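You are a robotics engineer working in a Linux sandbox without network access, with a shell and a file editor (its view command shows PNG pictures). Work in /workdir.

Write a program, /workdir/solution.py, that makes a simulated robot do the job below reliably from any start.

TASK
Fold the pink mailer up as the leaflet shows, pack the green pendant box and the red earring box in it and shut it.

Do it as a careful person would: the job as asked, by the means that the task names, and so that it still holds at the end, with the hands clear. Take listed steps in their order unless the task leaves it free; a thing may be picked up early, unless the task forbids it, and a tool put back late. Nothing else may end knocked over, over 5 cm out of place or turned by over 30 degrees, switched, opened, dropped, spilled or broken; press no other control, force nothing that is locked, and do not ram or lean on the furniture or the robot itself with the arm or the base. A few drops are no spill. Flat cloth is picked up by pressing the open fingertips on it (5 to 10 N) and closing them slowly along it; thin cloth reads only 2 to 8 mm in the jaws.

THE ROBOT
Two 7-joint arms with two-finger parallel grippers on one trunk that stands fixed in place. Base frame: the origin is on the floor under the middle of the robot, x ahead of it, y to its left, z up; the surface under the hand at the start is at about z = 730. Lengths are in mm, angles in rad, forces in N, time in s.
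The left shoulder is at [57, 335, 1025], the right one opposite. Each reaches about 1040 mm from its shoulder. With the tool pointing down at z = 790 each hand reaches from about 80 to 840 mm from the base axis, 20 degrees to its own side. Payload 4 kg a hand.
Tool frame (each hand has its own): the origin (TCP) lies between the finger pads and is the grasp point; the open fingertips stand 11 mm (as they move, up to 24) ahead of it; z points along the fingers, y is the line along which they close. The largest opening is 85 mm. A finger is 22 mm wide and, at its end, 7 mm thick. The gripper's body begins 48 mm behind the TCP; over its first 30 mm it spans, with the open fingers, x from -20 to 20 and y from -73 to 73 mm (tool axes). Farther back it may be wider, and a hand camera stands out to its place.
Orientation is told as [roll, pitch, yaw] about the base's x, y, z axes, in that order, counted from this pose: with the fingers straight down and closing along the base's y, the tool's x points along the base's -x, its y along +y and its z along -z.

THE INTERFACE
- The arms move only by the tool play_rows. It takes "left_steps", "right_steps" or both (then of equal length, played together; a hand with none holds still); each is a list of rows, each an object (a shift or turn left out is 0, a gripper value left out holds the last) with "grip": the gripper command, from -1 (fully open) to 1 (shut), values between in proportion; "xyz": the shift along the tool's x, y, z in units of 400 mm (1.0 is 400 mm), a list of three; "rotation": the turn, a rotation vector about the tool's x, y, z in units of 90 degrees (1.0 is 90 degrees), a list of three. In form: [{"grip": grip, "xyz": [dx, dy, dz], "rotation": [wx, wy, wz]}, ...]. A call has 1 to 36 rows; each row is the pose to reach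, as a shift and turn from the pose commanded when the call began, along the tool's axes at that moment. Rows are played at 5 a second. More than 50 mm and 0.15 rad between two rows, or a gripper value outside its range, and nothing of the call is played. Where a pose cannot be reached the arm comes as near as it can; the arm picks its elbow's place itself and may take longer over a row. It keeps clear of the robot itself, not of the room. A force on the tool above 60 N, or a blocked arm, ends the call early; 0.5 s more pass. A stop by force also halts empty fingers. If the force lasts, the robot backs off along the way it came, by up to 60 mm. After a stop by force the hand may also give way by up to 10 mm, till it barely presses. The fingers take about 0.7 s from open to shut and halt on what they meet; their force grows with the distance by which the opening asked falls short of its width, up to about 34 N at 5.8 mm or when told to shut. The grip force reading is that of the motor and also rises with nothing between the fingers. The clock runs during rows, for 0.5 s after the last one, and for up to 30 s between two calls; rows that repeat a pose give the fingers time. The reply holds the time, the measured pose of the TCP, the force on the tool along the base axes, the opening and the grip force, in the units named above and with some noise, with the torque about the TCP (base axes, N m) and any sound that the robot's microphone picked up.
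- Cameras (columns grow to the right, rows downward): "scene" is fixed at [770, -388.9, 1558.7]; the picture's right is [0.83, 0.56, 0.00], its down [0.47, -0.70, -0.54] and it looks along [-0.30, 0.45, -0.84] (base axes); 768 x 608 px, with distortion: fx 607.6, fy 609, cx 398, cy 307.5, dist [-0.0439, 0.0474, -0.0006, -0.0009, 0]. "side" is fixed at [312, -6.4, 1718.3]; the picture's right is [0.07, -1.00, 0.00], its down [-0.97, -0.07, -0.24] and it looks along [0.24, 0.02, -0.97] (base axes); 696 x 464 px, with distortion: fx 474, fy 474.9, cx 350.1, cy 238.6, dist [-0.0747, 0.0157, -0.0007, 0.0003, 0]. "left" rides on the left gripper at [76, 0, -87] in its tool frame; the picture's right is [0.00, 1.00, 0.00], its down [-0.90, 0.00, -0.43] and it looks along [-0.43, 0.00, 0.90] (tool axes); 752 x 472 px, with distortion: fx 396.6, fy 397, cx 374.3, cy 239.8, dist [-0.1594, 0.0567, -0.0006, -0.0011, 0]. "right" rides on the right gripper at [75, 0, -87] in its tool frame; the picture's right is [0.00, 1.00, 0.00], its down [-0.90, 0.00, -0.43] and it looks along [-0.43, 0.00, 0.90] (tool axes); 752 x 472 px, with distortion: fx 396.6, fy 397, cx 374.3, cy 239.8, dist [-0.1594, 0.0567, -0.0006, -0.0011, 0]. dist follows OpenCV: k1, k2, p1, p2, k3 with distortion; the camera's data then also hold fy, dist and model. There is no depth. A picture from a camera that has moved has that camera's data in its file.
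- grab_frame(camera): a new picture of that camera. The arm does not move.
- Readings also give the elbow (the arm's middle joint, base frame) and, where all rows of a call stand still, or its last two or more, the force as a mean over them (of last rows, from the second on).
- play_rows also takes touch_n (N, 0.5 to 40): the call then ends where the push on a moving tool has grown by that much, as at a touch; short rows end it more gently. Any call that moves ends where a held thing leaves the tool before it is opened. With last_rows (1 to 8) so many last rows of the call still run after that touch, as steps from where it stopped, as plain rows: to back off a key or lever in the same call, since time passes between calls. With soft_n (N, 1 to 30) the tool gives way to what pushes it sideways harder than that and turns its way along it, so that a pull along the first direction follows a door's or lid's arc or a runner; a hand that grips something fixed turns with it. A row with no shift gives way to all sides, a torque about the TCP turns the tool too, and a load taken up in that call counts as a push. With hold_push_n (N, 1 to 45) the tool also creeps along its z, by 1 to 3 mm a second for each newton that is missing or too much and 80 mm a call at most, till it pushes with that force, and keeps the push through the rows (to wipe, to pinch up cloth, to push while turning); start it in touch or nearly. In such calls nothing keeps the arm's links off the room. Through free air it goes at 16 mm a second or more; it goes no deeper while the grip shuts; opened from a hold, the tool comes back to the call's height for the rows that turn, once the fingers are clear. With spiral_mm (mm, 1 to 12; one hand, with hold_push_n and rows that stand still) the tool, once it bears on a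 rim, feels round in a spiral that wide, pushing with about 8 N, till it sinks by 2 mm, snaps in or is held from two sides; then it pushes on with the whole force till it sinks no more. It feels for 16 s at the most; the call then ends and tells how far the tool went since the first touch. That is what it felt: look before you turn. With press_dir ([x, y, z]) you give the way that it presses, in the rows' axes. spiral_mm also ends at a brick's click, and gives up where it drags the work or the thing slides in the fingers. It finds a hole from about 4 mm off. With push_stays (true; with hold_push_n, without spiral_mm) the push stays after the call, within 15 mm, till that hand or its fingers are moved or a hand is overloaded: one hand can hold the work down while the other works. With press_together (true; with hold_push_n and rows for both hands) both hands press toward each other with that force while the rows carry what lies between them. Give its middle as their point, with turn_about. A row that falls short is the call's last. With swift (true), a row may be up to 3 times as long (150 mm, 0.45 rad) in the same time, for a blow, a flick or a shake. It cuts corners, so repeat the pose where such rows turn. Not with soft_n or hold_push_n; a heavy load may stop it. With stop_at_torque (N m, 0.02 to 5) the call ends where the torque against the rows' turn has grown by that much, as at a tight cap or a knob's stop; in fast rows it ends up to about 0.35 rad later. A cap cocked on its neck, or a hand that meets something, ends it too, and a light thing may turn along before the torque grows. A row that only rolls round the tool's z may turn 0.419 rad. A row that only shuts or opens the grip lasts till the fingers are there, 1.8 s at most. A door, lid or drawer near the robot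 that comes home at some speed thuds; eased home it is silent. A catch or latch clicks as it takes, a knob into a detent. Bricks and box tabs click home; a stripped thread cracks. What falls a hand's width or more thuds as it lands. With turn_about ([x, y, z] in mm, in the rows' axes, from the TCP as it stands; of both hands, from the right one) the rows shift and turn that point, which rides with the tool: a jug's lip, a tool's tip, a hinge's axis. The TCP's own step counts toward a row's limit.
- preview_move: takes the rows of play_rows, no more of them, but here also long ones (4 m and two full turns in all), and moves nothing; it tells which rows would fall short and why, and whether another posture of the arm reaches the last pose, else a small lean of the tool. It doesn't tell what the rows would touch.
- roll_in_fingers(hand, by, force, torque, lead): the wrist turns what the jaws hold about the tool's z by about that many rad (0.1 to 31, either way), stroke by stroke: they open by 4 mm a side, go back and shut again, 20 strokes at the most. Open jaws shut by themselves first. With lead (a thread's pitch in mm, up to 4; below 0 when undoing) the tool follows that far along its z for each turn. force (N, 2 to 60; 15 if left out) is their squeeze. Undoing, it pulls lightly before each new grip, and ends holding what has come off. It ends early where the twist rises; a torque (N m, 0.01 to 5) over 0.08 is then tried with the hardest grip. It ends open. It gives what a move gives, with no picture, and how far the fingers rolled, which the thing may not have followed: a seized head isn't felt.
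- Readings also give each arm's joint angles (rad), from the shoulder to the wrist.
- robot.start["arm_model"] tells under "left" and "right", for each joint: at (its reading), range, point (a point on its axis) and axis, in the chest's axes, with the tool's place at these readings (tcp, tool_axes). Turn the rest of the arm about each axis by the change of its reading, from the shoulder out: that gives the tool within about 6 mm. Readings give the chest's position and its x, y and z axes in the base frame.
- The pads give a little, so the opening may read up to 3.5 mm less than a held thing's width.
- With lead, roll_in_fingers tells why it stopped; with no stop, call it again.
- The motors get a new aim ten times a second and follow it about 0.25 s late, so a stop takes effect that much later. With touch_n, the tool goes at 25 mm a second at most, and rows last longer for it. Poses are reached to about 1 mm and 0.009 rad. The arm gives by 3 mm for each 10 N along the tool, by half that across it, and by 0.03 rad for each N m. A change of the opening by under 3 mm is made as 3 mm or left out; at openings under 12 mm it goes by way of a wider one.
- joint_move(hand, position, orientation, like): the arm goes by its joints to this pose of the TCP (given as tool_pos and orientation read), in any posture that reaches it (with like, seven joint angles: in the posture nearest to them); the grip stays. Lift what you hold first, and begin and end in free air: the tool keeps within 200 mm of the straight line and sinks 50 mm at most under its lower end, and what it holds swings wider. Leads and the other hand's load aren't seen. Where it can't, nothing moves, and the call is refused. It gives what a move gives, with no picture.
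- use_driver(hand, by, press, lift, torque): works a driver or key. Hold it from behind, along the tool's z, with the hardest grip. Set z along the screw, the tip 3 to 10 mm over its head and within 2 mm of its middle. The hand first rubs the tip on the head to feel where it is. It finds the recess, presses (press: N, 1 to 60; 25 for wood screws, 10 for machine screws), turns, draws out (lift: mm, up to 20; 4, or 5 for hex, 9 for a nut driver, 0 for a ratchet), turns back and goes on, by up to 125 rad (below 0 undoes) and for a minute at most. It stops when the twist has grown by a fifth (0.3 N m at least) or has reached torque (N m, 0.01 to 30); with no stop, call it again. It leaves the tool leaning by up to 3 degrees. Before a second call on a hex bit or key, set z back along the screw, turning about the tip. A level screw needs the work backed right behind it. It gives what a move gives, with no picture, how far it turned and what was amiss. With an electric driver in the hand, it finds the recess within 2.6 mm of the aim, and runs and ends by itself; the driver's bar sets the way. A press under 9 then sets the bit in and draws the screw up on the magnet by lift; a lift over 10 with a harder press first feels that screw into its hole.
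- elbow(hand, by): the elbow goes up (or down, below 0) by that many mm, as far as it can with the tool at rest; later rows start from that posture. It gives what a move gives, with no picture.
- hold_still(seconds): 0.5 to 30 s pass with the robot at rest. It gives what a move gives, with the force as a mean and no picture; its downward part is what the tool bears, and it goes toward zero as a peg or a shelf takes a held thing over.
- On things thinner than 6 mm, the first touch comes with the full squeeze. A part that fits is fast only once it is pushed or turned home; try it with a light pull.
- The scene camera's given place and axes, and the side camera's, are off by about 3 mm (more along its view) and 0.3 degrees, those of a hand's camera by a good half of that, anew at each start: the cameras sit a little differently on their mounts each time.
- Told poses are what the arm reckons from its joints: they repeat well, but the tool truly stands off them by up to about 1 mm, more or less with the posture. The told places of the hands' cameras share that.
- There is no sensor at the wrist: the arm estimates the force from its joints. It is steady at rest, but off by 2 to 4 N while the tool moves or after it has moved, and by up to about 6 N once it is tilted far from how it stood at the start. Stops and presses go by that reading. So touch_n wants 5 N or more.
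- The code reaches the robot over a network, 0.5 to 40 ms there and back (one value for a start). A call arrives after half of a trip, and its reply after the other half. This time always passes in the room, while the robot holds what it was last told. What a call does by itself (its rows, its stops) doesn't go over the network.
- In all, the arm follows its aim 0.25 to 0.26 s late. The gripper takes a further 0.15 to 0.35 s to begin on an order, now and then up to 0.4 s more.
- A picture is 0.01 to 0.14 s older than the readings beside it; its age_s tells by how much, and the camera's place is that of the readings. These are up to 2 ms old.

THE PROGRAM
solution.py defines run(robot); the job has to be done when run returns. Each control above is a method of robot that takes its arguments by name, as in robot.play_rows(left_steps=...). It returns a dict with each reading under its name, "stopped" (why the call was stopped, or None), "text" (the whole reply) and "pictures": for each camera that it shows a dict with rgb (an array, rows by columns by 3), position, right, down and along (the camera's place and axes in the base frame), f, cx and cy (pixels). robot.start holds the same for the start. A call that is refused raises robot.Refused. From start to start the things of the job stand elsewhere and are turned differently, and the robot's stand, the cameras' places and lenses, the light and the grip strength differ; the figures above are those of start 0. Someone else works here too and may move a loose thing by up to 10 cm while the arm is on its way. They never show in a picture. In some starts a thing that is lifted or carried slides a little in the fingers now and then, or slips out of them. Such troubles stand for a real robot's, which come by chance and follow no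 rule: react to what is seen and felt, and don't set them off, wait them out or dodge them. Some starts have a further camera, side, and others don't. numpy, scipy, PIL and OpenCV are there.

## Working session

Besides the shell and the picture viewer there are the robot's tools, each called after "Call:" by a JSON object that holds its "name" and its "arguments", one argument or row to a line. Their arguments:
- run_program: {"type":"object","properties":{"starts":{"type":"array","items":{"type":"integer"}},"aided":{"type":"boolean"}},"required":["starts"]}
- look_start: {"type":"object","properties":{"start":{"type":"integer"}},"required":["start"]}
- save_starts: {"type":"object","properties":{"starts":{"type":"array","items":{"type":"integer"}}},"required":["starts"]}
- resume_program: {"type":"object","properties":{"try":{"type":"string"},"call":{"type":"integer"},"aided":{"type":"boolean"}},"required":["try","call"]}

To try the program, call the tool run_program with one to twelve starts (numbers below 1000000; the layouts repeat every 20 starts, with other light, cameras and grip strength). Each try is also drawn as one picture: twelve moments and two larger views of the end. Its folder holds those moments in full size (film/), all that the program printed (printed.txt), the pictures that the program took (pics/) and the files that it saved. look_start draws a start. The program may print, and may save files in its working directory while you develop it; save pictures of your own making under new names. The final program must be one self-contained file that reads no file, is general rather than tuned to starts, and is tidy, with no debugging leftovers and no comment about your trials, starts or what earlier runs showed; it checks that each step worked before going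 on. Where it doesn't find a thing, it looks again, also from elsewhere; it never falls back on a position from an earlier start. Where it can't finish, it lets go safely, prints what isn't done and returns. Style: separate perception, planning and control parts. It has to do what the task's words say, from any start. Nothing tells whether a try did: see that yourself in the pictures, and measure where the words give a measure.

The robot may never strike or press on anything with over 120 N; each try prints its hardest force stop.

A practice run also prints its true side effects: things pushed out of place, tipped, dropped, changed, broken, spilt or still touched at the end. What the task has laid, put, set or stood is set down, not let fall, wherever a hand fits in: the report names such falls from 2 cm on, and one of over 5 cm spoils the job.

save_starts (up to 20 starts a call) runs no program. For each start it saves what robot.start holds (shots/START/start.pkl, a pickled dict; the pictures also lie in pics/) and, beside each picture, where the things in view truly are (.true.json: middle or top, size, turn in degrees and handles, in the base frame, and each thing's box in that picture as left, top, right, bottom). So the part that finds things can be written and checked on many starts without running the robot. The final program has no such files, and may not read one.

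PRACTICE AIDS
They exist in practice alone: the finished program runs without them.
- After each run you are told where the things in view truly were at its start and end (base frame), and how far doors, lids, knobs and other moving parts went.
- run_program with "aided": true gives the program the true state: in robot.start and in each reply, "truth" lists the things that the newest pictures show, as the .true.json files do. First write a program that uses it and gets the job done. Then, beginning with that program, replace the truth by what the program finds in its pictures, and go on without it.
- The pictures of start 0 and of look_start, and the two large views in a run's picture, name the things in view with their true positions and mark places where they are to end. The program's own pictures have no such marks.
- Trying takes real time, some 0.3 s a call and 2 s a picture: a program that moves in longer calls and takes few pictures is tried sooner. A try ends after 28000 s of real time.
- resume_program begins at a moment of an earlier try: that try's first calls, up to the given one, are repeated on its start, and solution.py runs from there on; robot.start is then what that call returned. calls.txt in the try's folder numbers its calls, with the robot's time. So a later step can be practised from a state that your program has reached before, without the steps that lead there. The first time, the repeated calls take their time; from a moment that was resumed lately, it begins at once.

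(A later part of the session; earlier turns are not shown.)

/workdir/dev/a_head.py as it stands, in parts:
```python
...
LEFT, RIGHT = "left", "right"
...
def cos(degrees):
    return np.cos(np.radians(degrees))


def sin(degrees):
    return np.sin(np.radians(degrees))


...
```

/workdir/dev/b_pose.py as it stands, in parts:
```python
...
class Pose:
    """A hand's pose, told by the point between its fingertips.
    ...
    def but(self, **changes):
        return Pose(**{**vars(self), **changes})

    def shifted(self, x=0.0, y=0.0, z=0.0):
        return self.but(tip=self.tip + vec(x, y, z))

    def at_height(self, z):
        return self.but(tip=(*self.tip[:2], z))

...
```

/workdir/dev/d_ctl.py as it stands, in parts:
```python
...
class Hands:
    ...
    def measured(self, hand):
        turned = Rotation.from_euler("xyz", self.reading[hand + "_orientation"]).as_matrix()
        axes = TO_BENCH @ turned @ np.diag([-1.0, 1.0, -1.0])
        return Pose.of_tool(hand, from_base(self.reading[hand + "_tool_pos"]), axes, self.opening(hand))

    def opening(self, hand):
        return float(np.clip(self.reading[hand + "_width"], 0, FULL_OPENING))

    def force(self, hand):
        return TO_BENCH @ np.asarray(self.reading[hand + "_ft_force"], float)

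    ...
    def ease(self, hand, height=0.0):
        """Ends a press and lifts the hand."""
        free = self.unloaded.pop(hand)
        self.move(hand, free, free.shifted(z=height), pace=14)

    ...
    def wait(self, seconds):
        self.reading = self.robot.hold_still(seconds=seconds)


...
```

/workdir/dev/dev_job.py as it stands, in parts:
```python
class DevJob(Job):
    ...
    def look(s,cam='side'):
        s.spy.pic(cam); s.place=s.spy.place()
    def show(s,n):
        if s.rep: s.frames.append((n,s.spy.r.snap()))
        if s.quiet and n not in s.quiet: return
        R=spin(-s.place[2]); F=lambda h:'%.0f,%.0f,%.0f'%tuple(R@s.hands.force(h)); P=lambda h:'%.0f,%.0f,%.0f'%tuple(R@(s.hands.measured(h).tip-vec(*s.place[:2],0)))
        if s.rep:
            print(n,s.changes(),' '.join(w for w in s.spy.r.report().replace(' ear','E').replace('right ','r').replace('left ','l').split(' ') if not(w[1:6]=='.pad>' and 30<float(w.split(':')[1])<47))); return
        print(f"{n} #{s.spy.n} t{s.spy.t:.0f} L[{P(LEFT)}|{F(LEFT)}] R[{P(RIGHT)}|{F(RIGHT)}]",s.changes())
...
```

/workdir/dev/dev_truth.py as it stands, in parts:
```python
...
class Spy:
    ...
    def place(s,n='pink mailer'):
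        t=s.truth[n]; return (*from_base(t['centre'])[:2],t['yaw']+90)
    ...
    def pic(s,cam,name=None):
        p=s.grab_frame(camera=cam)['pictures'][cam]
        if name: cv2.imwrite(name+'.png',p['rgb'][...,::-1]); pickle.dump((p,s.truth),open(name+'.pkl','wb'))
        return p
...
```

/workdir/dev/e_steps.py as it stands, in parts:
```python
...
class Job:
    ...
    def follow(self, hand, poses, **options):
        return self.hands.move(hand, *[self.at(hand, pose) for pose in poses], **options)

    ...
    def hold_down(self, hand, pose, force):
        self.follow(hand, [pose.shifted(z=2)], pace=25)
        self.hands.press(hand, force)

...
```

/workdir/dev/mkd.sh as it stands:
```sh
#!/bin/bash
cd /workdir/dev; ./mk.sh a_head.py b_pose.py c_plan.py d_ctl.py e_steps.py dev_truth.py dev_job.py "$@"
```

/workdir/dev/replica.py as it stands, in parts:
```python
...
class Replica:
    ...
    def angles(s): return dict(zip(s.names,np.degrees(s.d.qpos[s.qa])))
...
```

View /workdir/view/z.png

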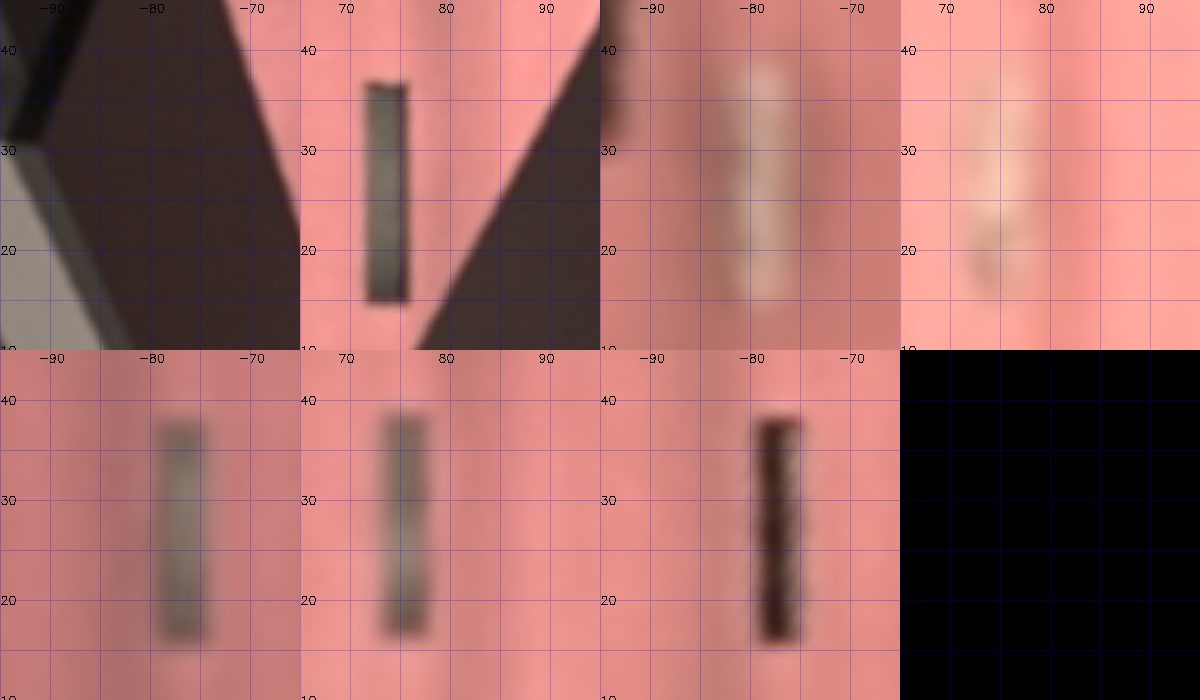

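```bash
cd /workdir/dev; cat > t6.py <<'E'
def run(robot):
    j=DevJob(robot); h=j.hands; j.look(); j.spy.pic('left'); j.spy.pic('scene'); j.place=(-122.5,400,-1); j.show('start')
    def sh(n):
        A=j.spy.angles(); o,t,i=(A['left '+k] for k in('outer','top','inner'))
        print(n,o,t,i,'tabX %.1f z %.1f'%(83+65.2*cos(o)+6.8*cos(o+t)+66*cos(o+t+i),1.3+65.2*sin(o)+6.8*sin(o+t)+66*sin(o+t+i)),h.force(LEFT).round(),h.force(RIGHT).round(),j.spy.place()[0],[l for l in h.reading['text'].split('\n') if not l.startswith(('left','right','chest','t:'))])
    top=Pose((-75,-4,74),0,(-30,-3))
    j.follow(LEFT,[top.at_height(100)]); j.hold_down(LEFT,top,15); sh('held')
    P=lambda x,z=10:Pose((-x,-4,z),0,(40,-3),0)
    j.follow(RIGHT,[Pose((110,-16,130),-270,(0,0),0),Pose((200,-30,130),-270,(0,0),0),Pose((200,-30,130),0,(20,0),0),P(-20,130),P(55,130).but(tip=(-30,-4,110)),P(55,40),P(60)]); sh('in')
    for x in np.arange(64,78,1.):
        j.follow(RIGHT,[P(x)]*2); sh(x)
        if np.hypot(*h.force(RIGHT)[:2])>14: break
    j.follow(RIGHT,[P(55)]*2); sh('back')
    h.ease(LEFT,20); h.wait(2); sh('off')
E
./mkd.sh t6.py
```

```text
ok
```

Call:
{"name": "resume_program", "arguments": {
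  "try": "035_start18",
  "call": 155,
  "aided": true
}}

```text
start 18: the program ran to its end; ended at 354 s after 26 calls; force stops 0; side effects: none; picture: runs/038_start18/film.png
truly, at the start (base frame, mm): pink mailer middle [426.0, 125.0, 731.0], turned -84.0 degrees; green pendant box middle [702.0, -121.0, 740.0], turned -113.0 degrees; pink mailer inside top [430.0, 125.0, 733.0], turned -84.0 degrees; red earring box middle [562.0, -76.0, 741.0], turned -82.0 degrees; pink mailer left back ear middle [500.0, 237.0, 731.0], turned to 0.0 degrees (shut 90.0, open 0.0); pink mailer back wall middle [512.0, 134.0, 731.0], turned to -0.0 degrees (shut 90.0, open 0.0); pink mailer left lid wing middle [586.0, 238.0, 731.0], turned to 0.0 degrees (shut 90.0, open 0.0); pink mailer left outer wall middle [414.0, 240.0, 731.0], turned to -0.0 degrees (shut 90.0, open 0.0); pink mailer left wall top middle [410.0, 276.0, 731.0], turned to 0.0 degrees (shut 90.0, open 0.0); pink mailer lid middle [596.0, 143.0, 731.0], turned to -0.0 degrees (shut 90.0, open 0.0); pink mailer left inner wall middle [406.0, 311.0, 731.0], turned to 0.0 degrees (shut 90.0, open 0.0); folded teal t-shirt middle [515.0, -252.0, 760.0], turned -89.0 degrees; pink mailer left front ear middle [330.0, 219.0, 731.0], turned to -0.0 degrees (shut 90.0, open 0.0); pink mailer right back ear middle [521.0, 31.0, 731.0], turned to 0.0 degrees (shut 90.0, open 0.0); pink mailer tuck flap middle [677.0, 151.0, 731.0], turned to -0.0 degrees (shut 90.0, open 0.0); pink mailer front wall middle [340.0, 116.0, 731.0], turned to 0.0 degrees (shut 90.0, open 0.0)
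truly, at the end (base frame, mm): pink mailer middle [400.0, 123.0, 731.0], turned -91.0 degrees; green pendant box middle [702.0, -121.0, 740.0], turned -113.0 degrees; pink mailer inside top [404.0, 123.0, 733.0], turned -91.0 degrees; red earring box middle [562.0, -76.0, 741.0], turned -82.0 degrees; pink mailer left inner wall middle [400.0, 199.0, 767.0], turned to 107.9 degrees (shut 90.0, open 0.0); pink mailer left outer wall middle [401.0, 207.0, 764.0], turned to 89.8 degrees (shut 90.0, open 0.0); pink mailer left front ear middle [368.0, 204.0, 764.0], turned to 89.5 degrees (shut 90.0, open 0.0); pink mailer left wall top middle [400.0, 203.0, 798.0], turned to 69.7 degrees (shut 90.0, open 0.0); pink mailer front wall middle [344.0, 124.0, 764.0], turned to 86.4 degrees (shut 90.0, open 0.0); pink mailer back wall middle [458.0, 122.0, 764.0], turned to 81.9 degrees (shut 90.0, open 0.0); pink mailer left lid wing middle [472.0, 218.0, 848.0], turned to 0.1 degrees (shut 90.0, open 0.0); pink mailer lid middle [471.0, 122.0, 848.0], turned to -1.4 degrees (shut 90.0, open 0.0); pink mailer right front ear middle [366.0, 41.0, 764.0], turned to 83.9 degrees (shut 90.0, open 0.0); pink mailer right back ear middle [434.0, 39.0, 766.0], turned to 80.6 degrees (shut 90.0, open 0.0); pink mailer tuck flap middle [485.0, 122.0, 928.0], turned to 0.2 degrees (shut 90.0, open 0.0); pink mailer right outer wall middle [398.0, 7.0, 732.0], turned to 0.3 degrees (shut 90.0, open 0.0)
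truly, parts that move: pink mailer left back ear turns from 90 (shut) to 0 (open) degrees: 0 at the start, 0 to 90 on the way, 89.5 at the end; pink mailer back wall turns from 90 (shut) to 0 (open) degrees: -0 at the start, -0 to 82.5 on the way, 81.9 at the end; pink mailer left lid wing turns from 90 (shut) to 0 (open) degrees: 0 at the start, 0 to 0.1 on the way, 0.1 at the end; pink mailer left outer wall turns from 90 (shut) to 0 (open) degrees: -0 at the start, -0 to 90.4 on the way, 89.8 at the end; pink mailer left wall top turns from 90 (shut) to 0 (open) degrees: 0 at the start, 0 to 70 on the way, 69.7 at the end; pink mailer lid turns from 90 (shut) to 0 (open) degrees: -0 at the start, -1.4 to -0 on the way, -1.4 at the end; pink mailer left inner wall turns from 90 (shut) to 0 (open) degrees: 0 at the start, 0 to 108.7 on the way, 107.9 at the end; pink mailer left front ear turns from 90 (shut) to 0 (open) degrees: -0 at the start, -0 to 90 on the way, 89.5 at the end
start #3 t322 L[-80,-5,100|0,0,-0] R[84,-14,85|1,1,-0] front=90 LBE=90 LFE=90 LI=108 LO=90 LT=70 lid=-1 RBE=81 RFE=84 RW=-1 |-122 400 -1 w0,44
held 89.8 69.8 107.4 tabX 73.4 z 3.0 [ 0.  1. 15.] [ 1.  1. -0.] -122.0 []
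in 89.8 69.7 107.4 tabX 73.3 z 3.0 [ 0.  2. 15.] [ 2. -0.  1.] -122.0 []
64.0 89.8 69.7 107.4 tabX 73.3 z 3.0 [ 0.  2. 15.] [-1. -0. -0.] -122.0 []
65.0 89.8 69.7 107.4 tabX 73.3 z 3.0 [ 0.  2. 15.] [-1. -1.  0.] -122.0 []
66.0 89.8 69.7 107.4 tabX 73.3 z 3.0 [ 0.  2. 15.] [-1. -0. -0.] -122.0 []
67.0 89.8 69.7 107.4 tabX 73.3 z 3.0 [ 0.  2. 16.] [-1. -0.  0.] -122.0 []
68.0 89.8 69.7 107.3 tabX 73.2 z 3.0 [ 0.  2. 15.] [-1. -1. -1.] -122.0 []
69.0 89.7 69.8 107.3 tabX 73.3 z 3.0 [ 0.  2. 16.] [ 2. -2.  0.] -122.0 []
70.0 89.7 69.8 107.3 tabX 73.3 z 3.0 [ 0.  2. 15.] [ 4. -1.  1.] -122.0 []
71.0 89.7 69.8 107.4 tabX 73.4 z 3.0 [-0.  2. 15.] [ 5. -2.  1.] -122.0 []
72.0 89.7 69.8 107.4 tabX 73.4 z 3.0 [-0.  2. 15.] [ 6. -2.  2.] -122.0 []
73.0 89.8 69.8 107.5 tabX 73.5 z 3.0 [-0.  2. 15.] [ 8. -2.  2.] -122.0 []
74.0 89.8 69.8 107.5 tabX 73.5 z 3.0 [-1.  2. 16.] [10. -3.  3.] -122.0 []
75.0 89.8 69.8 107.6 tabX 73.6 z 2.9 [-2.  2. 16.] [10. -2.  2.] -123.0 []
76.0 89.8 69.8 107.7 tabX 73.7 z 2.9 [-2.  2. 16.] [10. -2.  2.] -123.0 []
77.0 89.8 69.8 107.8 tabX 73.9 z 2.9 [-3.  2. 16.] [12. -3.  3.] -124.0 []
back 90.4 69.0 108.7 tabX 74.0 z 2.9 [-1.  1. 16.] [-1. -0.  1.] -124.0 []
off 89.8 69.7 107.9 tabX 73.9 z 2.9 [ 0.  2. -2.] [-0. -0.  1.] -123.0 []
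```

```bash
cd /workdir; cat runs/034_start18/printed.txt; tail -22 runs/034_start18/solution.py; cat runs/033_start18/printed.txt
```

```text
start #4 t293 L[-72,-4,27|3,0,2] R[81,1,56|-1,0,12] back=90 front=91 LFE=90 LI=59 LO=90 LT=99 RBE=85 RFE=88 RW=-1 |-123 400 0 w25,47
deep #5 t295 L[-69,-4,10|-1,2,4] R[81,1,56|-0,0,12] lid=-6 |-123 400 0 w32,47
   grip 1.5 [0.09, 0.33, -0.07]
24 #6 t296 L[-72,-4,11|2,2,2] R[81,1,56|-0,1,12] LI=72 LT=91 |-123 400 0 w26,47
   grip 9.2 [0.11, 0.26, -0.04]
18 #7 t297 L[-75,-4,12|2,1,2] R[81,0,56|-1,1,12] LI=92 LT=78 |-123 400 0 w20,47
   grip 10.9 [0.16, 0.0, -0.1]
12 #8 t299 L[-79,-4,12|1,0,8] R[81,1,56|-0,1,12] LI=109 LT=70 |-123 400 0 w11,47
   grip 7.7 [0.41, 0.21, -0.18]
sq #9 t300 L[-80,-4,12|2,1,6] R[81,1,56|-0,1,12] LI=111 RBE=84 |-123 400 0 w9,47
   grip 22.2 [0.3, 0.3, -0.16]
held #10 t303 L[-80,-4,12|2,1,7] R[81,0,56|-0,1,12]  |-123 400 0 w9,47
   grip 22.1 [0.29, 0.46, -0.29]
open #12 t304 L[-80,-4,10|1,2,0] R[81,0,56|-0,1,12] LI=108 lid=-4 |-123 400 0 w41,47
    def look(s,cam='side'):
        s.spy.pic(cam); s.place=s.spy.place()
    def show(s,n):
        if s.rep: s.frames.append((n,s.spy.r.snap()))
        if s.quiet and n not in s.quiet: return
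        R=spin(-s.place[2]); F=lambda h:'%.0f,%.0f,%.0f'%tuple(R@s.hands.force(h)); P=lambda h:'%.0f,%.0f,%.0f'%tuple(R@(s.hands.measured(h).tip-vec(*s.place[:2],0)))
        if s.rep:
            print(n,s.changes(),' '.join(w for w in s.spy.r.report().replace(' ear','E').replace('right ','r').replace('left ','l').split(' ') if not(w[1:6]=='.pad>' and 30<float(w.split(':')[1])<47))); return
        print(f"{n} #{s.spy.n} t{s.spy.t:.0f} L[{P(LEFT)}|{F(LEFT)}] R[{P(RIGHT)}|{F(RIGHT)}]",s.changes())
    def changes(s):
        A=s.spy.angles(); prev=getattr(s,'prev',{}); ab=lambda n:''.join(w[0] for w in n.split()).upper() if ' ' in n else n
        ch={n:a for n,a in sorted(A.items()) if abs(a-prev.get(n,0))>1.2}; s.prev={**prev,**ch}
        return ' '.join(f'{ab(n)}={a:.0f}' for n,a in ch.items())+' |'+s.spy.line().split('|')[1]+' w%.0f,%.0f'%(s.hands.opening(LEFT),s.hands.opening(RIGHT))
def run(robot):
    j=DevJob(robot); h=j.hands; j.look(); j.spy.pic('left'); j.spy.pic('scene'); j.look(); j.show('start')
    P=lambda z,w,sq=False,x=79.6:Pose((-x,-4,z),0,(0,-3),w,sq)
    def sh(n): j.show(n); print('   grip',h.reading['left_grasp_force'],h.reading['left_torque'])
    j.follow(LEFT,[P(28,32,x=68.3),P(10,32,x=68.3)],pace=8); sh('deep')
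    for w in(24,18,12):
        j.follow(LEFT,[P(10,w,x=84.3-max(w,9.4)/2)]*2); sh(w)
    j.follow(LEFT,[P(10,9,True)]*2); sh('sq'); h.wait(3); sh('held'); j.spy.pic('left','a')
    j.follow(LEFT,[P(10,40)]*2); j.show('open')
start #4 t293 L[-72,-4,27|3,0,2] R[81,1,56|-1,0,12] back=90 front=91 LBE=90 LFE=90 LI=59 LO=90 LT=99 lid=-6 RBE=85 RFE=88 RW=-1 |-123 400 0 w25,47
20 #5 t295 L[-74,-4,28|1,3,1] R[81,1,56|0,1,12] LI=64 LT=98 |-123 400 0 w22,47
   grip 9.4 [0.13, 0.43, -0.14]
16 #6 t296 L[-76,-4,28|1,1,3] R[80,1,56|-2,1,12] LI=70 LT=93 |-124 400 -1 w21,47
   grip 17.3 [-0.11, 0.35, -0.15]
12 #7 t297 L[-77,-4,29|2,3,3] R[80,1,56|-1,1,12] LI=78 LO=89 LT=88 RFE=87 |-124 400 -1 w20,47
   grip 29.9 [-0.38, 0.44, -0.15]
8 #8 t298 L[-77,-4,29|4,2,3] R[80,1,56|-2,1,12]  |-124 400 -1 w19,47
   grip 29.8 [-0.35, 0.46, -0.12]
4 #9 t299 L[-77,-4,29|4,2,3] R[80,1,56|-2,1,12] LI=79 |-124 400 -1 w19,47
   grip 29.0 [-0.36, 0.43, -0.15]
sq #10 t300 L[-77,-4,29|4,2,3] R[80,1,56|-2,1,12] LT=86 |-124 400 -1 w19,47
   grip 29.1 [-0.36, 0.43, -0.15]
held #11 t304 L[-77,-4,29|4,2,3] R[80,1,56|-2,1,12] LI=82 LT=85 RBE=84 |-124 400 -1 w19,47
   grip 27.8 [-0.36, 0.4, -0.18]
open #14 t305 L[-80,-4,28|3,2,1] R[80,1,56|-2,1,12] LI=72 LT=83 |-124 400 -1 w41,47
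```

```bash
cd /workdir/dev; tail -3 ../runs/038_start18/calls.txt; cat > t6.py <<'E'
def run(robot):
    j=DevJob(robot); h=j.hands; j.look(); j.spy.pic('left'); j.spy.pic('scene'); j.place=(-123,400,-1); j.show('start')
    def sh(n):
        A=j.spy.angles(); o,t,i=(A['left '+k] for k in('outer','top','inner'))
        print(n,o,t,i,'tabX %.1f z %.1f'%(83+65.2*cos(o)+6.8*cos(o+t)+66*cos(o+t+i),1.3+65.2*sin(o)+6.8*sin(o+t)+66*sin(o+t+i)),h.force(LEFT).round(),h.force(RIGHT).round(),j.spy.place()[0],[l for l in h.reading['text'].split('\n') if not l.startswith(('left','right','chest','t:'))])
    stop=Pose((-91,-4,8),0,(-35,-3))
    j.follow(LEFT,[stop.at_height(100).shifted(x=-20),stop.shifted(x=-20),stop]); sh('held')
    P=lambda x,z=10:Pose((-x,-4,z),0,(40,-3),0)
    for x in np.arange(68,90,1.5):
        j.follow(RIGHT,[P(x)]*2); sh(x)
        if np.hypot(*h.force(RIGHT)[:2])>25: break
    j.follow(RIGHT,[P(55)]*2); sh('back')
E
./mkd.sh t6.py
```

```text
179 350.7 s play_rows
180 351.8 s play_rows
181 354.4 s hold_still
ok
```

Call:
{"name": "resume_program", "arguments": {
  "try": "038_start18",
  "call": 181,
  "aided": true
}}

```text
start 18: the program ran to its end; ended at 371 s after 20 calls; force stops 0; side effects: none; picture: runs/039_start18/film.png
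truly, at the start (base frame, mm): pink mailer middle [426.0, 125.0, 731.0], turned -84.0 degrees; green pendant box middle [702.0, -121.0, 740.0], turned -113.0 degrees; pink mailer inside top [430.0, 125.0, 733.0], turned -84.0 degrees; red earring box middle [562.0, -76.0, 741.0], turned -82.0 degrees; pink mailer left back ear middle [500.0, 237.0, 731.0], turned to 0.0 degrees (shut 90.0, open 0.0); pink mailer back wall middle [512.0, 134.0, 731.0], turned to -0.0 degrees (shut 90.0, open 0.0); pink mailer left lid wing middle [586.0, 238.0, 731.0], turned to 0.0 degrees (shut 90.0, open 0.0); pink mailer left outer wall middle [414.0, 240.0, 731.0], turned to -0.0 degrees (shut 90.0, open 0.0); pink mailer left wall top middle [410.0, 276.0, 731.0], turned to 0.0 degrees (shut 90.0, open 0.0); pink mailer lid middle [596.0, 143.0, 731.0], turned to -0.0 degrees (shut 90.0, open 0.0); pink mailer left inner wall middle [406.0, 311.0, 731.0], turned to 0.0 degrees (shut 90.0, open 0.0); folded teal t-shirt middle [515.0, -252.0, 760.0], turned -89.0 degrees; pink mailer left front ear middle [330.0, 219.0, 731.0], turned to -0.0 degrees (shut 90.0, open 0.0); pink mailer right back ear middle [521.0, 31.0, 731.0], turned to 0.0 degrees (shut 90.0, open 0.0); pink mailer tuck flap middle [677.0, 151.0, 731.0], turned to -0.0 degrees (shut 90.0, open 0.0); pink mailer front wall middle [340.0, 116.0, 731.0], turned to 0.0 degrees (shut 90.0, open 0.0)
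truly, at the end (base frame, mm): pink mailer middle [400.0, 124.0, 731.0], turned -90.0 degrees; green pendant box middle [702.0, -121.0, 740.0], turned -113.0 degrees; pink mailer inside top [404.0, 124.0, 733.0], turned -90.0 degrees; red earring box middle [562.0, -76.0, 741.0], turned -82.0 degrees; pink mailer left outer wall middle [400.0, 207.0, 764.0], turned to 89.7 degrees (shut 90.0, open 0.0); pink mailer left inner wall middle [400.0, 200.0, 766.0], turned to 103.6 degrees (shut 90.0, open 0.0); pink mailer left front ear middle [368.0, 204.0, 764.0], turned to 89.5 degrees (shut 90.0, open 0.0); pink mailer left back ear middle [435.0, 204.0, 766.0], turned to 89.5 degrees (shut 90.0, open 0.0); pink mailer left wall top middle [400.0, 204.0, 797.0], turned to 75.5 degrees (shut 90.0, open 0.0); pink mailer front wall middle [344.0, 124.0, 764.0], turned to 86.4 degrees (shut 90.0, open 0.0); pink mailer back wall middle [458.0, 123.0, 764.0], turned to 82.3 degrees (shut 90.0, open 0.0); pink mailer left lid wing middle [471.0, 219.0, 848.0], turned to 0.1 degrees (shut 90.0, open 0.0); pink mailer lid middle [470.0, 123.0, 848.0], turned to -1.2 degrees (shut 90.0, open 0.0); pink mailer right front ear middle [367.0, 42.0, 764.0], turned to 83.9 degrees (shut 90.0, open 0.0); pink mailer right back ear middle [434.0, 40.0, 765.0], turned to 80.5 degrees (shut 90.0, open 0.0); pink mailer right outer wall middle [399.0, 8.0, 732.0], turned to 0.1 degrees (shut 90.0, open 0.0)
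truly, parts that move: pink mailer left back ear turns from 90 (shut) to 0 (open) degrees: 0 at the start, 0 to 90 on the way, 89.5 at the end; pink mailer back wall turns from 90 (shut) to 0 (open) degrees: -0 at the start, -0 to 82.5 on the way, 82.3 at the end; pink mailer left lid wing turns from 90 (shut) to 0 (open) degrees: 0 at the start, 0 to 0.1 on the way, 0.1 at the end; pink mailer left outer wall turns from 90 (shut) to 0 (open) degrees: -0 at the start, -0 to 90.4 on the way, 89.7 at the end; pink mailer left wall top turns from 90 (shut) to 0 (open) degrees: 0 at the start, 0 to 75.5 on the way, 75.5 at the end; pink mailer lid turns from 90 (shut) to 0 (open) degrees: -0 at the start, -1.4 to -0 on the way, -1.2 at the end; pink mailer left inner wall turns from 90 (shut) to 0 (open) degrees: 0 at the start, 0 to 109.2 on the way, 103.6 at the end; pink mailer left front ear turns from 90 (shut) to 0 (open) degrees: -0 at the start, -0 to 90 on the way, 89.5 at the end
start #3 t354 L[-74,-4,96|0,2,-2] R[-55,-4,12|-0,-0,1] back=82 front=86 LBE=90 LFE=90 LI=108 LO=90 LT=70 lid=-1 RBE=81 RFE=84 |-123 400 -1 w0,0
held 89.8 69.7 107.9 tabX 73.9 z 2.9 [ 2.  3. -2.] [-0.  1.  1.] -123.0 []
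68.0 89.8 69.7 107.9 tabX 73.9 z 2.9 [ 2.  3. -2.] [-1. -0.  2.] -123.0 []
69.5 89.8 69.7 107.9 tabX 73.9 z 2.9 [ 2.  3. -2.] [-1. -1.  1.] -123.0 []
71.0 89.8 69.6 108.0 tabX 73.9 z 3.0 [ 2.  3. -2.] [ 0. -2.  1.] -124.0 []
72.5 89.8 69.6 108.0 tabX 73.9 z 3.0 [ 0.  3. -2.] [ 1. -2.  2.] -125.0 []
74.0 89.8 69.6 108.0 tabX 73.9 z 3.0 [-1.  3. -1.] [ 4. -2.  2.] -126.0 []
75.5 89.8 69.6 108.0 tabX 73.9 z 3.0 [-3.  3. -1.] [ 5. -2.  3.] -126.0 []
77.0 89.8 69.6 108.1 tabX 74.0 z 3.0 [-3.  3. -1.] [ 6. -2.  3.] -127.0 []
78.5 89.8 69.6 108.4 tabX 74.3 z 2.9 [-4.  3. -0.] [ 8. -2.  5.] -127.0 []
80.0 89.9 69.4 109.2 tabX 75.0 z 2.9 [-5.  3. -0.] [ 9. -2.  6.] -128.0 []
81.5 89.9 72.0 108.1 tabX 76.7 z 2.6 [-5.  3.  0.] [ 9. -2.  6.] -128.0 []
83.0 89.9 72.6 107.5 tabX 76.6 z 2.5 [-6.  3.  0.] [10. -2.  5.] -129.0 []
84.5 89.9 73.1 107.0 tabX 76.6 z 2.5 [-8.  3.  0.] [12. -3.  6.] -130.0 []
86.0 89.8 73.7 106.5 tabX 76.7 z 2.4 [-10.   3.   0.] [13. -3.  6.] -130.0 []
87.5 89.8 74.4 105.8 tabX 76.7 z 2.4 [-11.   3.   0.] [15. -3.  7.] -131.0 []
89.0 89.8 75.3 104.9 tabX 76.7 z 2.2 [-12.   3.   0.] [16. -3.  7.] -131.0 []
back 89.7 75.5 103.6 tabX 75.4 z 2.3 [ 1.  2. -2.] [-2.  1.  2.] -124.0 []
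```

```bash
cd /workdir/dev; tail -1 ../runs/039_start18/calls.txt; cat > t6.py <<'E'
def run(robot):
    j=DevJob(robot); h=j.hands; j.look(); j.spy.pic('left'); j.spy.pic('scene'); j.place=(-124,400,0); j.show('start')
    def sh(n):
        A=j.spy.angles(); o,t,i=(A['left '+k] for k in('outer','top','inner'))
        print(n,o,t,i,'tabX %.1f z %.1f'%(83+65.2*cos(o)+6.8*cos(o+t)+66*cos(o+t+i),1.3+65.2*sin(o)+6.8*sin(o+t)+66*sin(o+t+i)),h.force(LEFT).round(),h.measured(LEFT).tip[2].round(1),j.spy.place()[0],[l for l in h.reading['text'].split('\n') if not l.startswith(('left','right','chest','t:'))])
    top=Pose((-72,-4,76),0,(-20,-3))
    j.follow(RIGHT,[Pose((-10,-4,60),0,(30,-3)),Pose((20,-4,120),0,(30,-3))])
    j.follow(LEFT,[Pose((-110,-4,100),0,(-30,-3)),top.at_height(100),top]); sh('over')
    for z in np.arange(72,45,-3.):
        j.follow(LEFT,[top.at_height(z)]*2); sh(z)
        if h.force(LEFT)[2]>45: break
    j.follow(LEFT,[top.at_height(90)]*2); h.wait(3); sh('off')
E
./mkd.sh t6.py
```

```text
201 370.7 s play_rows
ok
```

Call:
{"name": "resume_program", "arguments": {
  "try": "039_start18",
  "call": 201,
  "aided": true
}}

```text
start 18: the program ran to its end; ended at 387 s after 16 calls; force stops 0; side effects: none; picture: runs/040_start18/film.png
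truly, at the start (base frame, mm): pink mailer middle [426.0, 125.0, 731.0], turned -84.0 degrees; green pendant box middle [702.0, -121.0, 740.0], turned -113.0 degrees; pink mailer inside top [430.0, 125.0, 733.0], turned -84.0 degrees; red earring box middle [562.0, -76.0, 741.0], turned -82.0 degrees; pink mailer left back ear middle [500.0, 237.0, 731.0], turned to 0.0 degrees (shut 90.0, open 0.0); pink mailer back wall middle [512.0, 134.0, 731.0], turned to -0.0 degrees (shut 90.0, open 0.0); pink mailer left lid wing middle [586.0, 238.0, 731.0], turned to 0.0 degrees (shut 90.0, open 0.0); pink mailer left outer wall middle [414.0, 240.0, 731.0], turned to -0.0 degrees (shut 90.0, open 0.0); pink mailer left wall top middle [410.0, 276.0, 731.0], turned to 0.0 degrees (shut 90.0, open 0.0); pink mailer lid middle [596.0, 143.0, 731.0], turned to -0.0 degrees (shut 90.0, open 0.0); pink mailer left inner wall middle [406.0, 311.0, 731.0], turned to 0.0 degrees (shut 90.0, open 0.0); folded teal t-shirt middle [515.0, -252.0, 760.0], turned -89.0 degrees; pink mailer left front ear middle [330.0, 219.0, 731.0], turned to -0.0 degrees (shut 90.0, open 0.0); pink mailer right back ear middle [521.0, 31.0, 731.0], turned to 0.0 degrees (shut 90.0, open 0.0); pink mailer tuck flap middle [677.0, 151.0, 731.0], turned to -0.0 degrees (shut 90.0, open 0.0); pink mailer front wall middle [340.0, 116.0, 731.0], turned to 0.0 degrees (shut 90.0, open 0.0)
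truly, at the end (base frame, mm): pink mailer middle [399.0, 127.0, 732.0], turned -90.0 degrees; green pendant box middle [702.0, -121.0, 740.0], turned -113.0 degrees; pink mailer inside top [403.0, 127.0, 733.0], turned -90.0 degrees; red earring box middle [562.0, -76.0, 741.0], turned -82.0 degrees; pink mailer left wall top middle [399.0, 207.0, 796.0], turned to 92.9 degrees (shut 90.0, open 0.0); pink mailer left lid wing middle [458.0, 223.0, 849.0], turned to 0.1 degrees (shut 90.0, open 0.0); pink mailer lid middle [459.0, 127.0, 849.0], turned to -1.2 degrees (shut 90.0, open 0.0); pink mailer left inner wall middle [399.0, 203.0, 764.0], turned to 86.4 degrees (shut 90.0, open 0.0); pink mailer left outer wall middle [399.0, 210.0, 764.0], turned to 89.6 degrees (shut 90.0, open 0.0); pink mailer left front ear middle [368.0, 207.0, 763.0], turned to 89.5 degrees (shut 90.0, open 0.0); pink mailer left back ear middle [430.0, 207.0, 763.0], turned to 89.5 degrees (shut 90.0, open 0.0); pink mailer right lid wing middle [460.0, 31.0, 849.0], turned to -1.3 degrees (shut 90.0, open 0.0); pink mailer tuck flap middle [463.0, 127.0, 930.0], turned to 0.2 degrees (shut 90.0, open 0.0); pink mailer right front ear middle [368.0, 44.0, 763.0], turned to 83.9 degrees (shut 90.0, open 0.0); pink mailer front wall middle [344.0, 126.0, 764.0], turned to 88.0 degrees (shut 90.0, open 0.0); pink mailer right back ear middle [431.0, 43.0, 763.0], turned to 80.5 degrees (shut 90.0, open 0.0)
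truly, parts that move: pink mailer left back ear turns from 90 (shut) to 0 (open) degrees: 0 at the start, 0 to 90 on the way, 89.5 at the end; pink mailer back wall turns from 90 (shut) to 0 (open) degrees: -0 at the start, -0 to 87.8 on the way, 87.8 at the end; pink mailer left lid wing turns from 90 (shut) to 0 (open) degrees: 0 at the start, 0 to 0.1 on the way, 0.1 at the end; pink mailer left outer wall turns from 90 (shut) to 0 (open) degrees: -0 at the start, -0 to 90.4 on the way, 89.6 at the end; pink mailer left wall top turns from 90 (shut) to 0 (open) degrees: 0 at the start, 0 to 94 on the way, 92.9 at the end; pink mailer lid turns from 90 (shut) to 0 (open) degrees: -0 at the start, -1.4 to -0 on the way, -1.2 at the end; pink mailer left inner wall turns from 90 (shut) to 0 (open) degrees: 0 at the start, 0 to 109.2 on the way, 86.4 at the end; pink mailer left front ear turns from 90 (shut) to 0 (open) degrees: -0 at the start, -0 to 90 on the way, 89.5 at the end
start #3 t371 L[-91,-2,8|1,2,-2] R[-54,-3,9|-2,1,2] back=82 front=86 LBE=90 LFE=90 LI=104 LO=90 LT=76 RBE=80 RFE=84 RW=-1 |-124 400 0 w0,0
over 89.7 75.5 103.6 tabX 75.4 z 2.3 [ 1.  1. -1.] 75.7 -124.0 []
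72.0 89.7 75.5 103.6 tabX 75.4 z 2.3 [-0.  0. -1.] 71.5 -124.0 []
69.0 89.7 76.4 102.8 tabX 75.5 z 2.1 [0. 1. 3.] 69.4 -124.0 []
66.0 89.6 80.2 99.1 tabX 75.5 z 1.7 [-1. -1.  7.] 68.5 -124.0 []
  #9 play_rows:  ['heard: click, click']
63.0 89.9 81.4 98.9 tabX 76.6 z 1.5 [ 0. -1. 11.] 67.9 -124.0 ['heard: click, click']
60.0 90.4 93.9 86.4 tabX 76.6 z -0.0 [ 1. -1. 17.] 66.0 -124.0 []
57.0 90.4 94.0 86.4 tabX 76.7 z -0.0 [-0. -1. 23.] 65.7 -124.0 []
54.0 90.4 94.0 86.4 tabX 76.7 z -0.0 [-1. -1. 32.] 65.7 -124.0 []
51.0 90.4 94.0 86.4 tabX 76.7 z -0.0 [-2. -2. 40.] 65.7 -124.0 []
48.0 90.4 94.0 86.4 tabX 76.7 z -0.0 [-3. -3. 48.] 65.6 -124.0 []
off 89.6 92.9 86.4 tabX 75.4 z 0.2 [2. 3. 1.] 90.2 -127.0 []
```

```bash
cd /workdir/dev
cat > t6.py <<'E'
def run(robot):
    j=DevJob(robot); h=j.hands; j.look(); j.spy.pic('left'); j.spy.pic('scene'); j.look(); j.show('start')
    def sh(n):
        A=j.spy.angles(); o,t,i=(A['left '+k] for k in('outer','top','inner'))
        print(n,o,t,i,'tabX %.1f z %.1f'%(83+65.2*cos(o)+6.8*cos(o+t)+66*cos(o+t+i),1.3+65.2*sin(o)+6.8*sin(o+t)+66*sin(o+t+i)),h.force(LEFT).round(),h.measured(LEFT).tip[2].round(1),h.opening(LEFT),h.reading['left_grasp_force'],h.measured(LEFT).lean.round(1))
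    P=lambda z,w,sq=False,x=79.6:Pose((-x,-4,z),0,(0,-3),w,sq)
    j.follow(LEFT,[P(28,32,x=68.3),P(10,32,x=68.3)],pace=8); sh('deep')
    for w in(24,18,12):
        j.follow(LEFT,[P(10,w,x=84.3-max(w,9.4)/2)]*2); sh(w)
    j.follow(LEFT,[P(10,9,True)]*2); sh('sq')
    for z in (6,2,-2,-6,-10):
        j.follow(LEFT,[P(z,9,True)]*2); sh(z)
    j.follow(LEFT,[P(6,9,True)]*2); sh('eased')
    j.follow(LEFT,[P(8,30)]*2); h.wait(2); sh('open')
E
./mkd.sh t6.py
```

```text
ok
```

Call:
{"name": "resume_program", "arguments": {
  "try": "032_start18",
  "call": 130,
  "aided": true
}}

```text
start 18: the program ran to its end; ended at 309 s after 17 calls; force stops 0; side effects: order mailer right back ear is still touched; order mailer right front ear is still touched; order mailer lid is still touched; picture: runs/041_start18/film.png
truly, at the start (base frame, mm): pink mailer middle [426.0, 125.0, 731.0], turned -84.0 degrees; green pendant box middle [702.0, -121.0, 740.0], turned -113.0 degrees; pink mailer inside top [430.0, 125.0, 733.0], turned -84.0 degrees; red earring box middle [562.0, -76.0, 741.0], turned -82.0 degrees; pink mailer left back ear middle [500.0, 237.0, 731.0], turned to 0.0 degrees (shut 90.0, open 0.0); pink mailer back wall middle [512.0, 134.0, 731.0], turned to -0.0 degrees (shut 90.0, open 0.0); pink mailer left lid wing middle [586.0, 238.0, 731.0], turned to 0.0 degrees (shut 90.0, open 0.0); pink mailer left outer wall middle [414.0, 240.0, 731.0], turned to -0.0 degrees (shut 90.0, open 0.0); pink mailer left wall top middle [410.0, 276.0, 731.0], turned to 0.0 degrees (shut 90.0, open 0.0); pink mailer lid middle [596.0, 143.0, 731.0], turned to -0.0 degrees (shut 90.0, open 0.0); pink mailer left inner wall middle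 [406.0, 311.0, 731.0], turned to 0.0 degrees (shut 90.0, open 0.0); folded teal t-shirt middle [515.0, -252.0, 760.0], turned -89.0 degrees; pink mailer left front ear middle [330.0, 219.0, 731.0], turned to -0.0 degrees (shut 90.0, open 0.0); pink mailer right back ear middle [521.0, 31.0, 731.0], turned to 0.0 degrees (shut 90.0, open 0.0); pink mailer tuck flap middle [677.0, 151.0, 731.0], turned to -0.0 degrees (shut 90.0, open 0.0); pink mailer front wall middle [340.0, 116.0, 731.0], turned to 0.0 degrees (shut 90.0, open 0.0)
truly, at the end (base frame, mm): pink mailer middle [400.0, 122.0, 731.0], turned -90.0 degrees; green pendant box middle [702.0, -121.0, 740.0], turned -113.0 degrees; pink mailer inside top [404.0, 122.0, 733.0], turned -90.0 degrees; red earring box middle [562.0, -76.0, 741.0], turned -82.0 degrees; pink mailer left outer wall middle [400.0, 206.0, 764.0], turned to 89.6 degrees (shut 90.0, open 0.0); pink mailer left inner wall middle [400.0, 199.0, 766.0], turned to 97.7 degrees (shut 90.0, open 0.0); pink mailer left front ear middle [371.0, 203.0, 762.0], turned to 89.5 degrees (shut 90.0, open 0.0); pink mailer left wall top middle [400.0, 203.0, 797.0], turned to 81.6 degrees (shut 90.0, open 0.0); pink mailer left back ear middle [430.0, 202.0, 763.0], turned to 89.5 degrees (shut 90.0, open 0.0); pink mailer right front ear middle [370.0, 42.0, 762.0], turned to 89.2 degrees (shut 90.0, open 0.0); pink mailer right back ear middle [430.0, 40.0, 763.0], turned to 84.8 degrees (shut 90.0, open 0.0); pink mailer right lid wing middle [460.0, 26.0, 849.0], turned to -1.3 degrees (shut 90.0, open 0.0); pink mailer right outer wall middle [400.0, 6.0, 732.0], turned to 0.3 degrees (shut 90.0, open 0.0); pink mailer front wall middle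 [347.0, 122.0, 764.0], turned to 91.2 degrees (shut 90.0, open 0.0); pink mailer back wall middle [454.0, 122.0, 764.0], turned to 89.8 degrees (shut 90.0, open 0.0); pink mailer right wall top middle [400.0, -30.0, 732.0], turned to -0.0 degrees (shut 90.0, open 0.0)
truly, parts that move: pink mailer left back ear turns from 90 (shut) to 0 (open) degrees: 0 at the start, 0 to 89.5 on the way, 89.5 at the end; pink mailer back wall turns from 90 (shut) to 0 (open) degrees: -0 at the start, -0 to 89.9 on the way, 89.8 at the end; pink mailer left lid wing turns from 90 (shut) to 0 (open) degrees: 0 at the start, 0 to 0.1 on the way, 0.1 at the end; pink mailer left outer wall turns from 90 (shut) to 0 (open) degrees: -0 at the start, -0 to 90.4 on the way, 89.6 at the end; pink mailer left wall top turns from 90 (shut) to 0 (open) degrees: 0 at the start, 0 to 99.1 on the way, 81.6 at the end; pink mailer lid turns from 90 (shut) to 0 (open) degrees: -0 at the start, -5.9 to -0 on the way, -5.6 at the end; pink mailer left inner wall turns from 90 (shut) to 0 (open) degrees: 0 at the start, 0 to 110.9 on the way, 97.7 at the end; pink mailer left front ear turns from 90 (shut) to 0 (open) degrees: -0 at the start, -0 to 90 on the way, 89.5 at the end
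start #4 t293 L[-72,-4,27|3,0,2] R[81,1,56|-1,0,12] back=90 front=91 LFE=90 LI=59 LO=90 LT=99 RBE=85 RFE=88 RW=-1 |-123 400 0 w25,47
deep 90.4 99.1 58.3 tabX 50.9 z 4.3 [-2.  2.  4.] 10.7 32.4 1.7 [ 0.3 -2.8]
24 89.8 91.2 71.6 tabX 56.7 z 3.4 [2. 1. 3.] 10.6 26.9 9.5 [-0.2 -3.1]
18 89.1 79.5 89.5 tabX 63.7 z 3.3 [2. 2. 2.] 11.5 20.3 11.9 [-0.1 -3. ]
12 89.9 69.4 109.5 tabX 75.4 z 2.9 [ 3.  2. -2.] 10.8 13.3 0.2 [ 0.2 -2.9]
sq 90.0 69.2 110.9 tabX 76.8 z 2.9 [-1.  1. -1.] 10.5 9.4 31.7 [ 0.2 -2.9]
6 90.0 69.3 110.8 tabX 76.8 z 2.9 [-1. -1. 11.] 10.4 9.4 31.8 [ 0.2 -3. ]
2 90.0 69.6 110.5 tabX 76.7 z 2.9 [-3. -2. 20.] 10.2 9.4 31.8 [ 0.3 -3.1]
-2 90.1 70.7 109.4 tabX 76.7 z 2.7 [-4. -4. 30.] 10.1 9.4 32.0 [ 0.3 -3.2]
  #13 play_rows:  ['heard: click, click']
-6 90.3 80.2 100.1 tabX 76.6 z 1.6 [-5. -4. 36.] 8.7 9.4 32.1 [ 0.4 -3.3]
-10 90.3 81.3 99.1 tabX 76.7 z 1.5 [-6. -4. 41.] 6.3 9.4 31.9 [ 0.5 -3.5]
eased 90.0 81.6 98.8 tabX 76.7 z 1.5 [-1.  0.  1.] 6.2 9.4 31.8 [ 0.3 -3.4]
open 89.6 81.6 97.7 tabX 75.5 z 1.6 [0. 2. 1.] 8.2 30.0 0.0 [ 0.1 -3. ]
```

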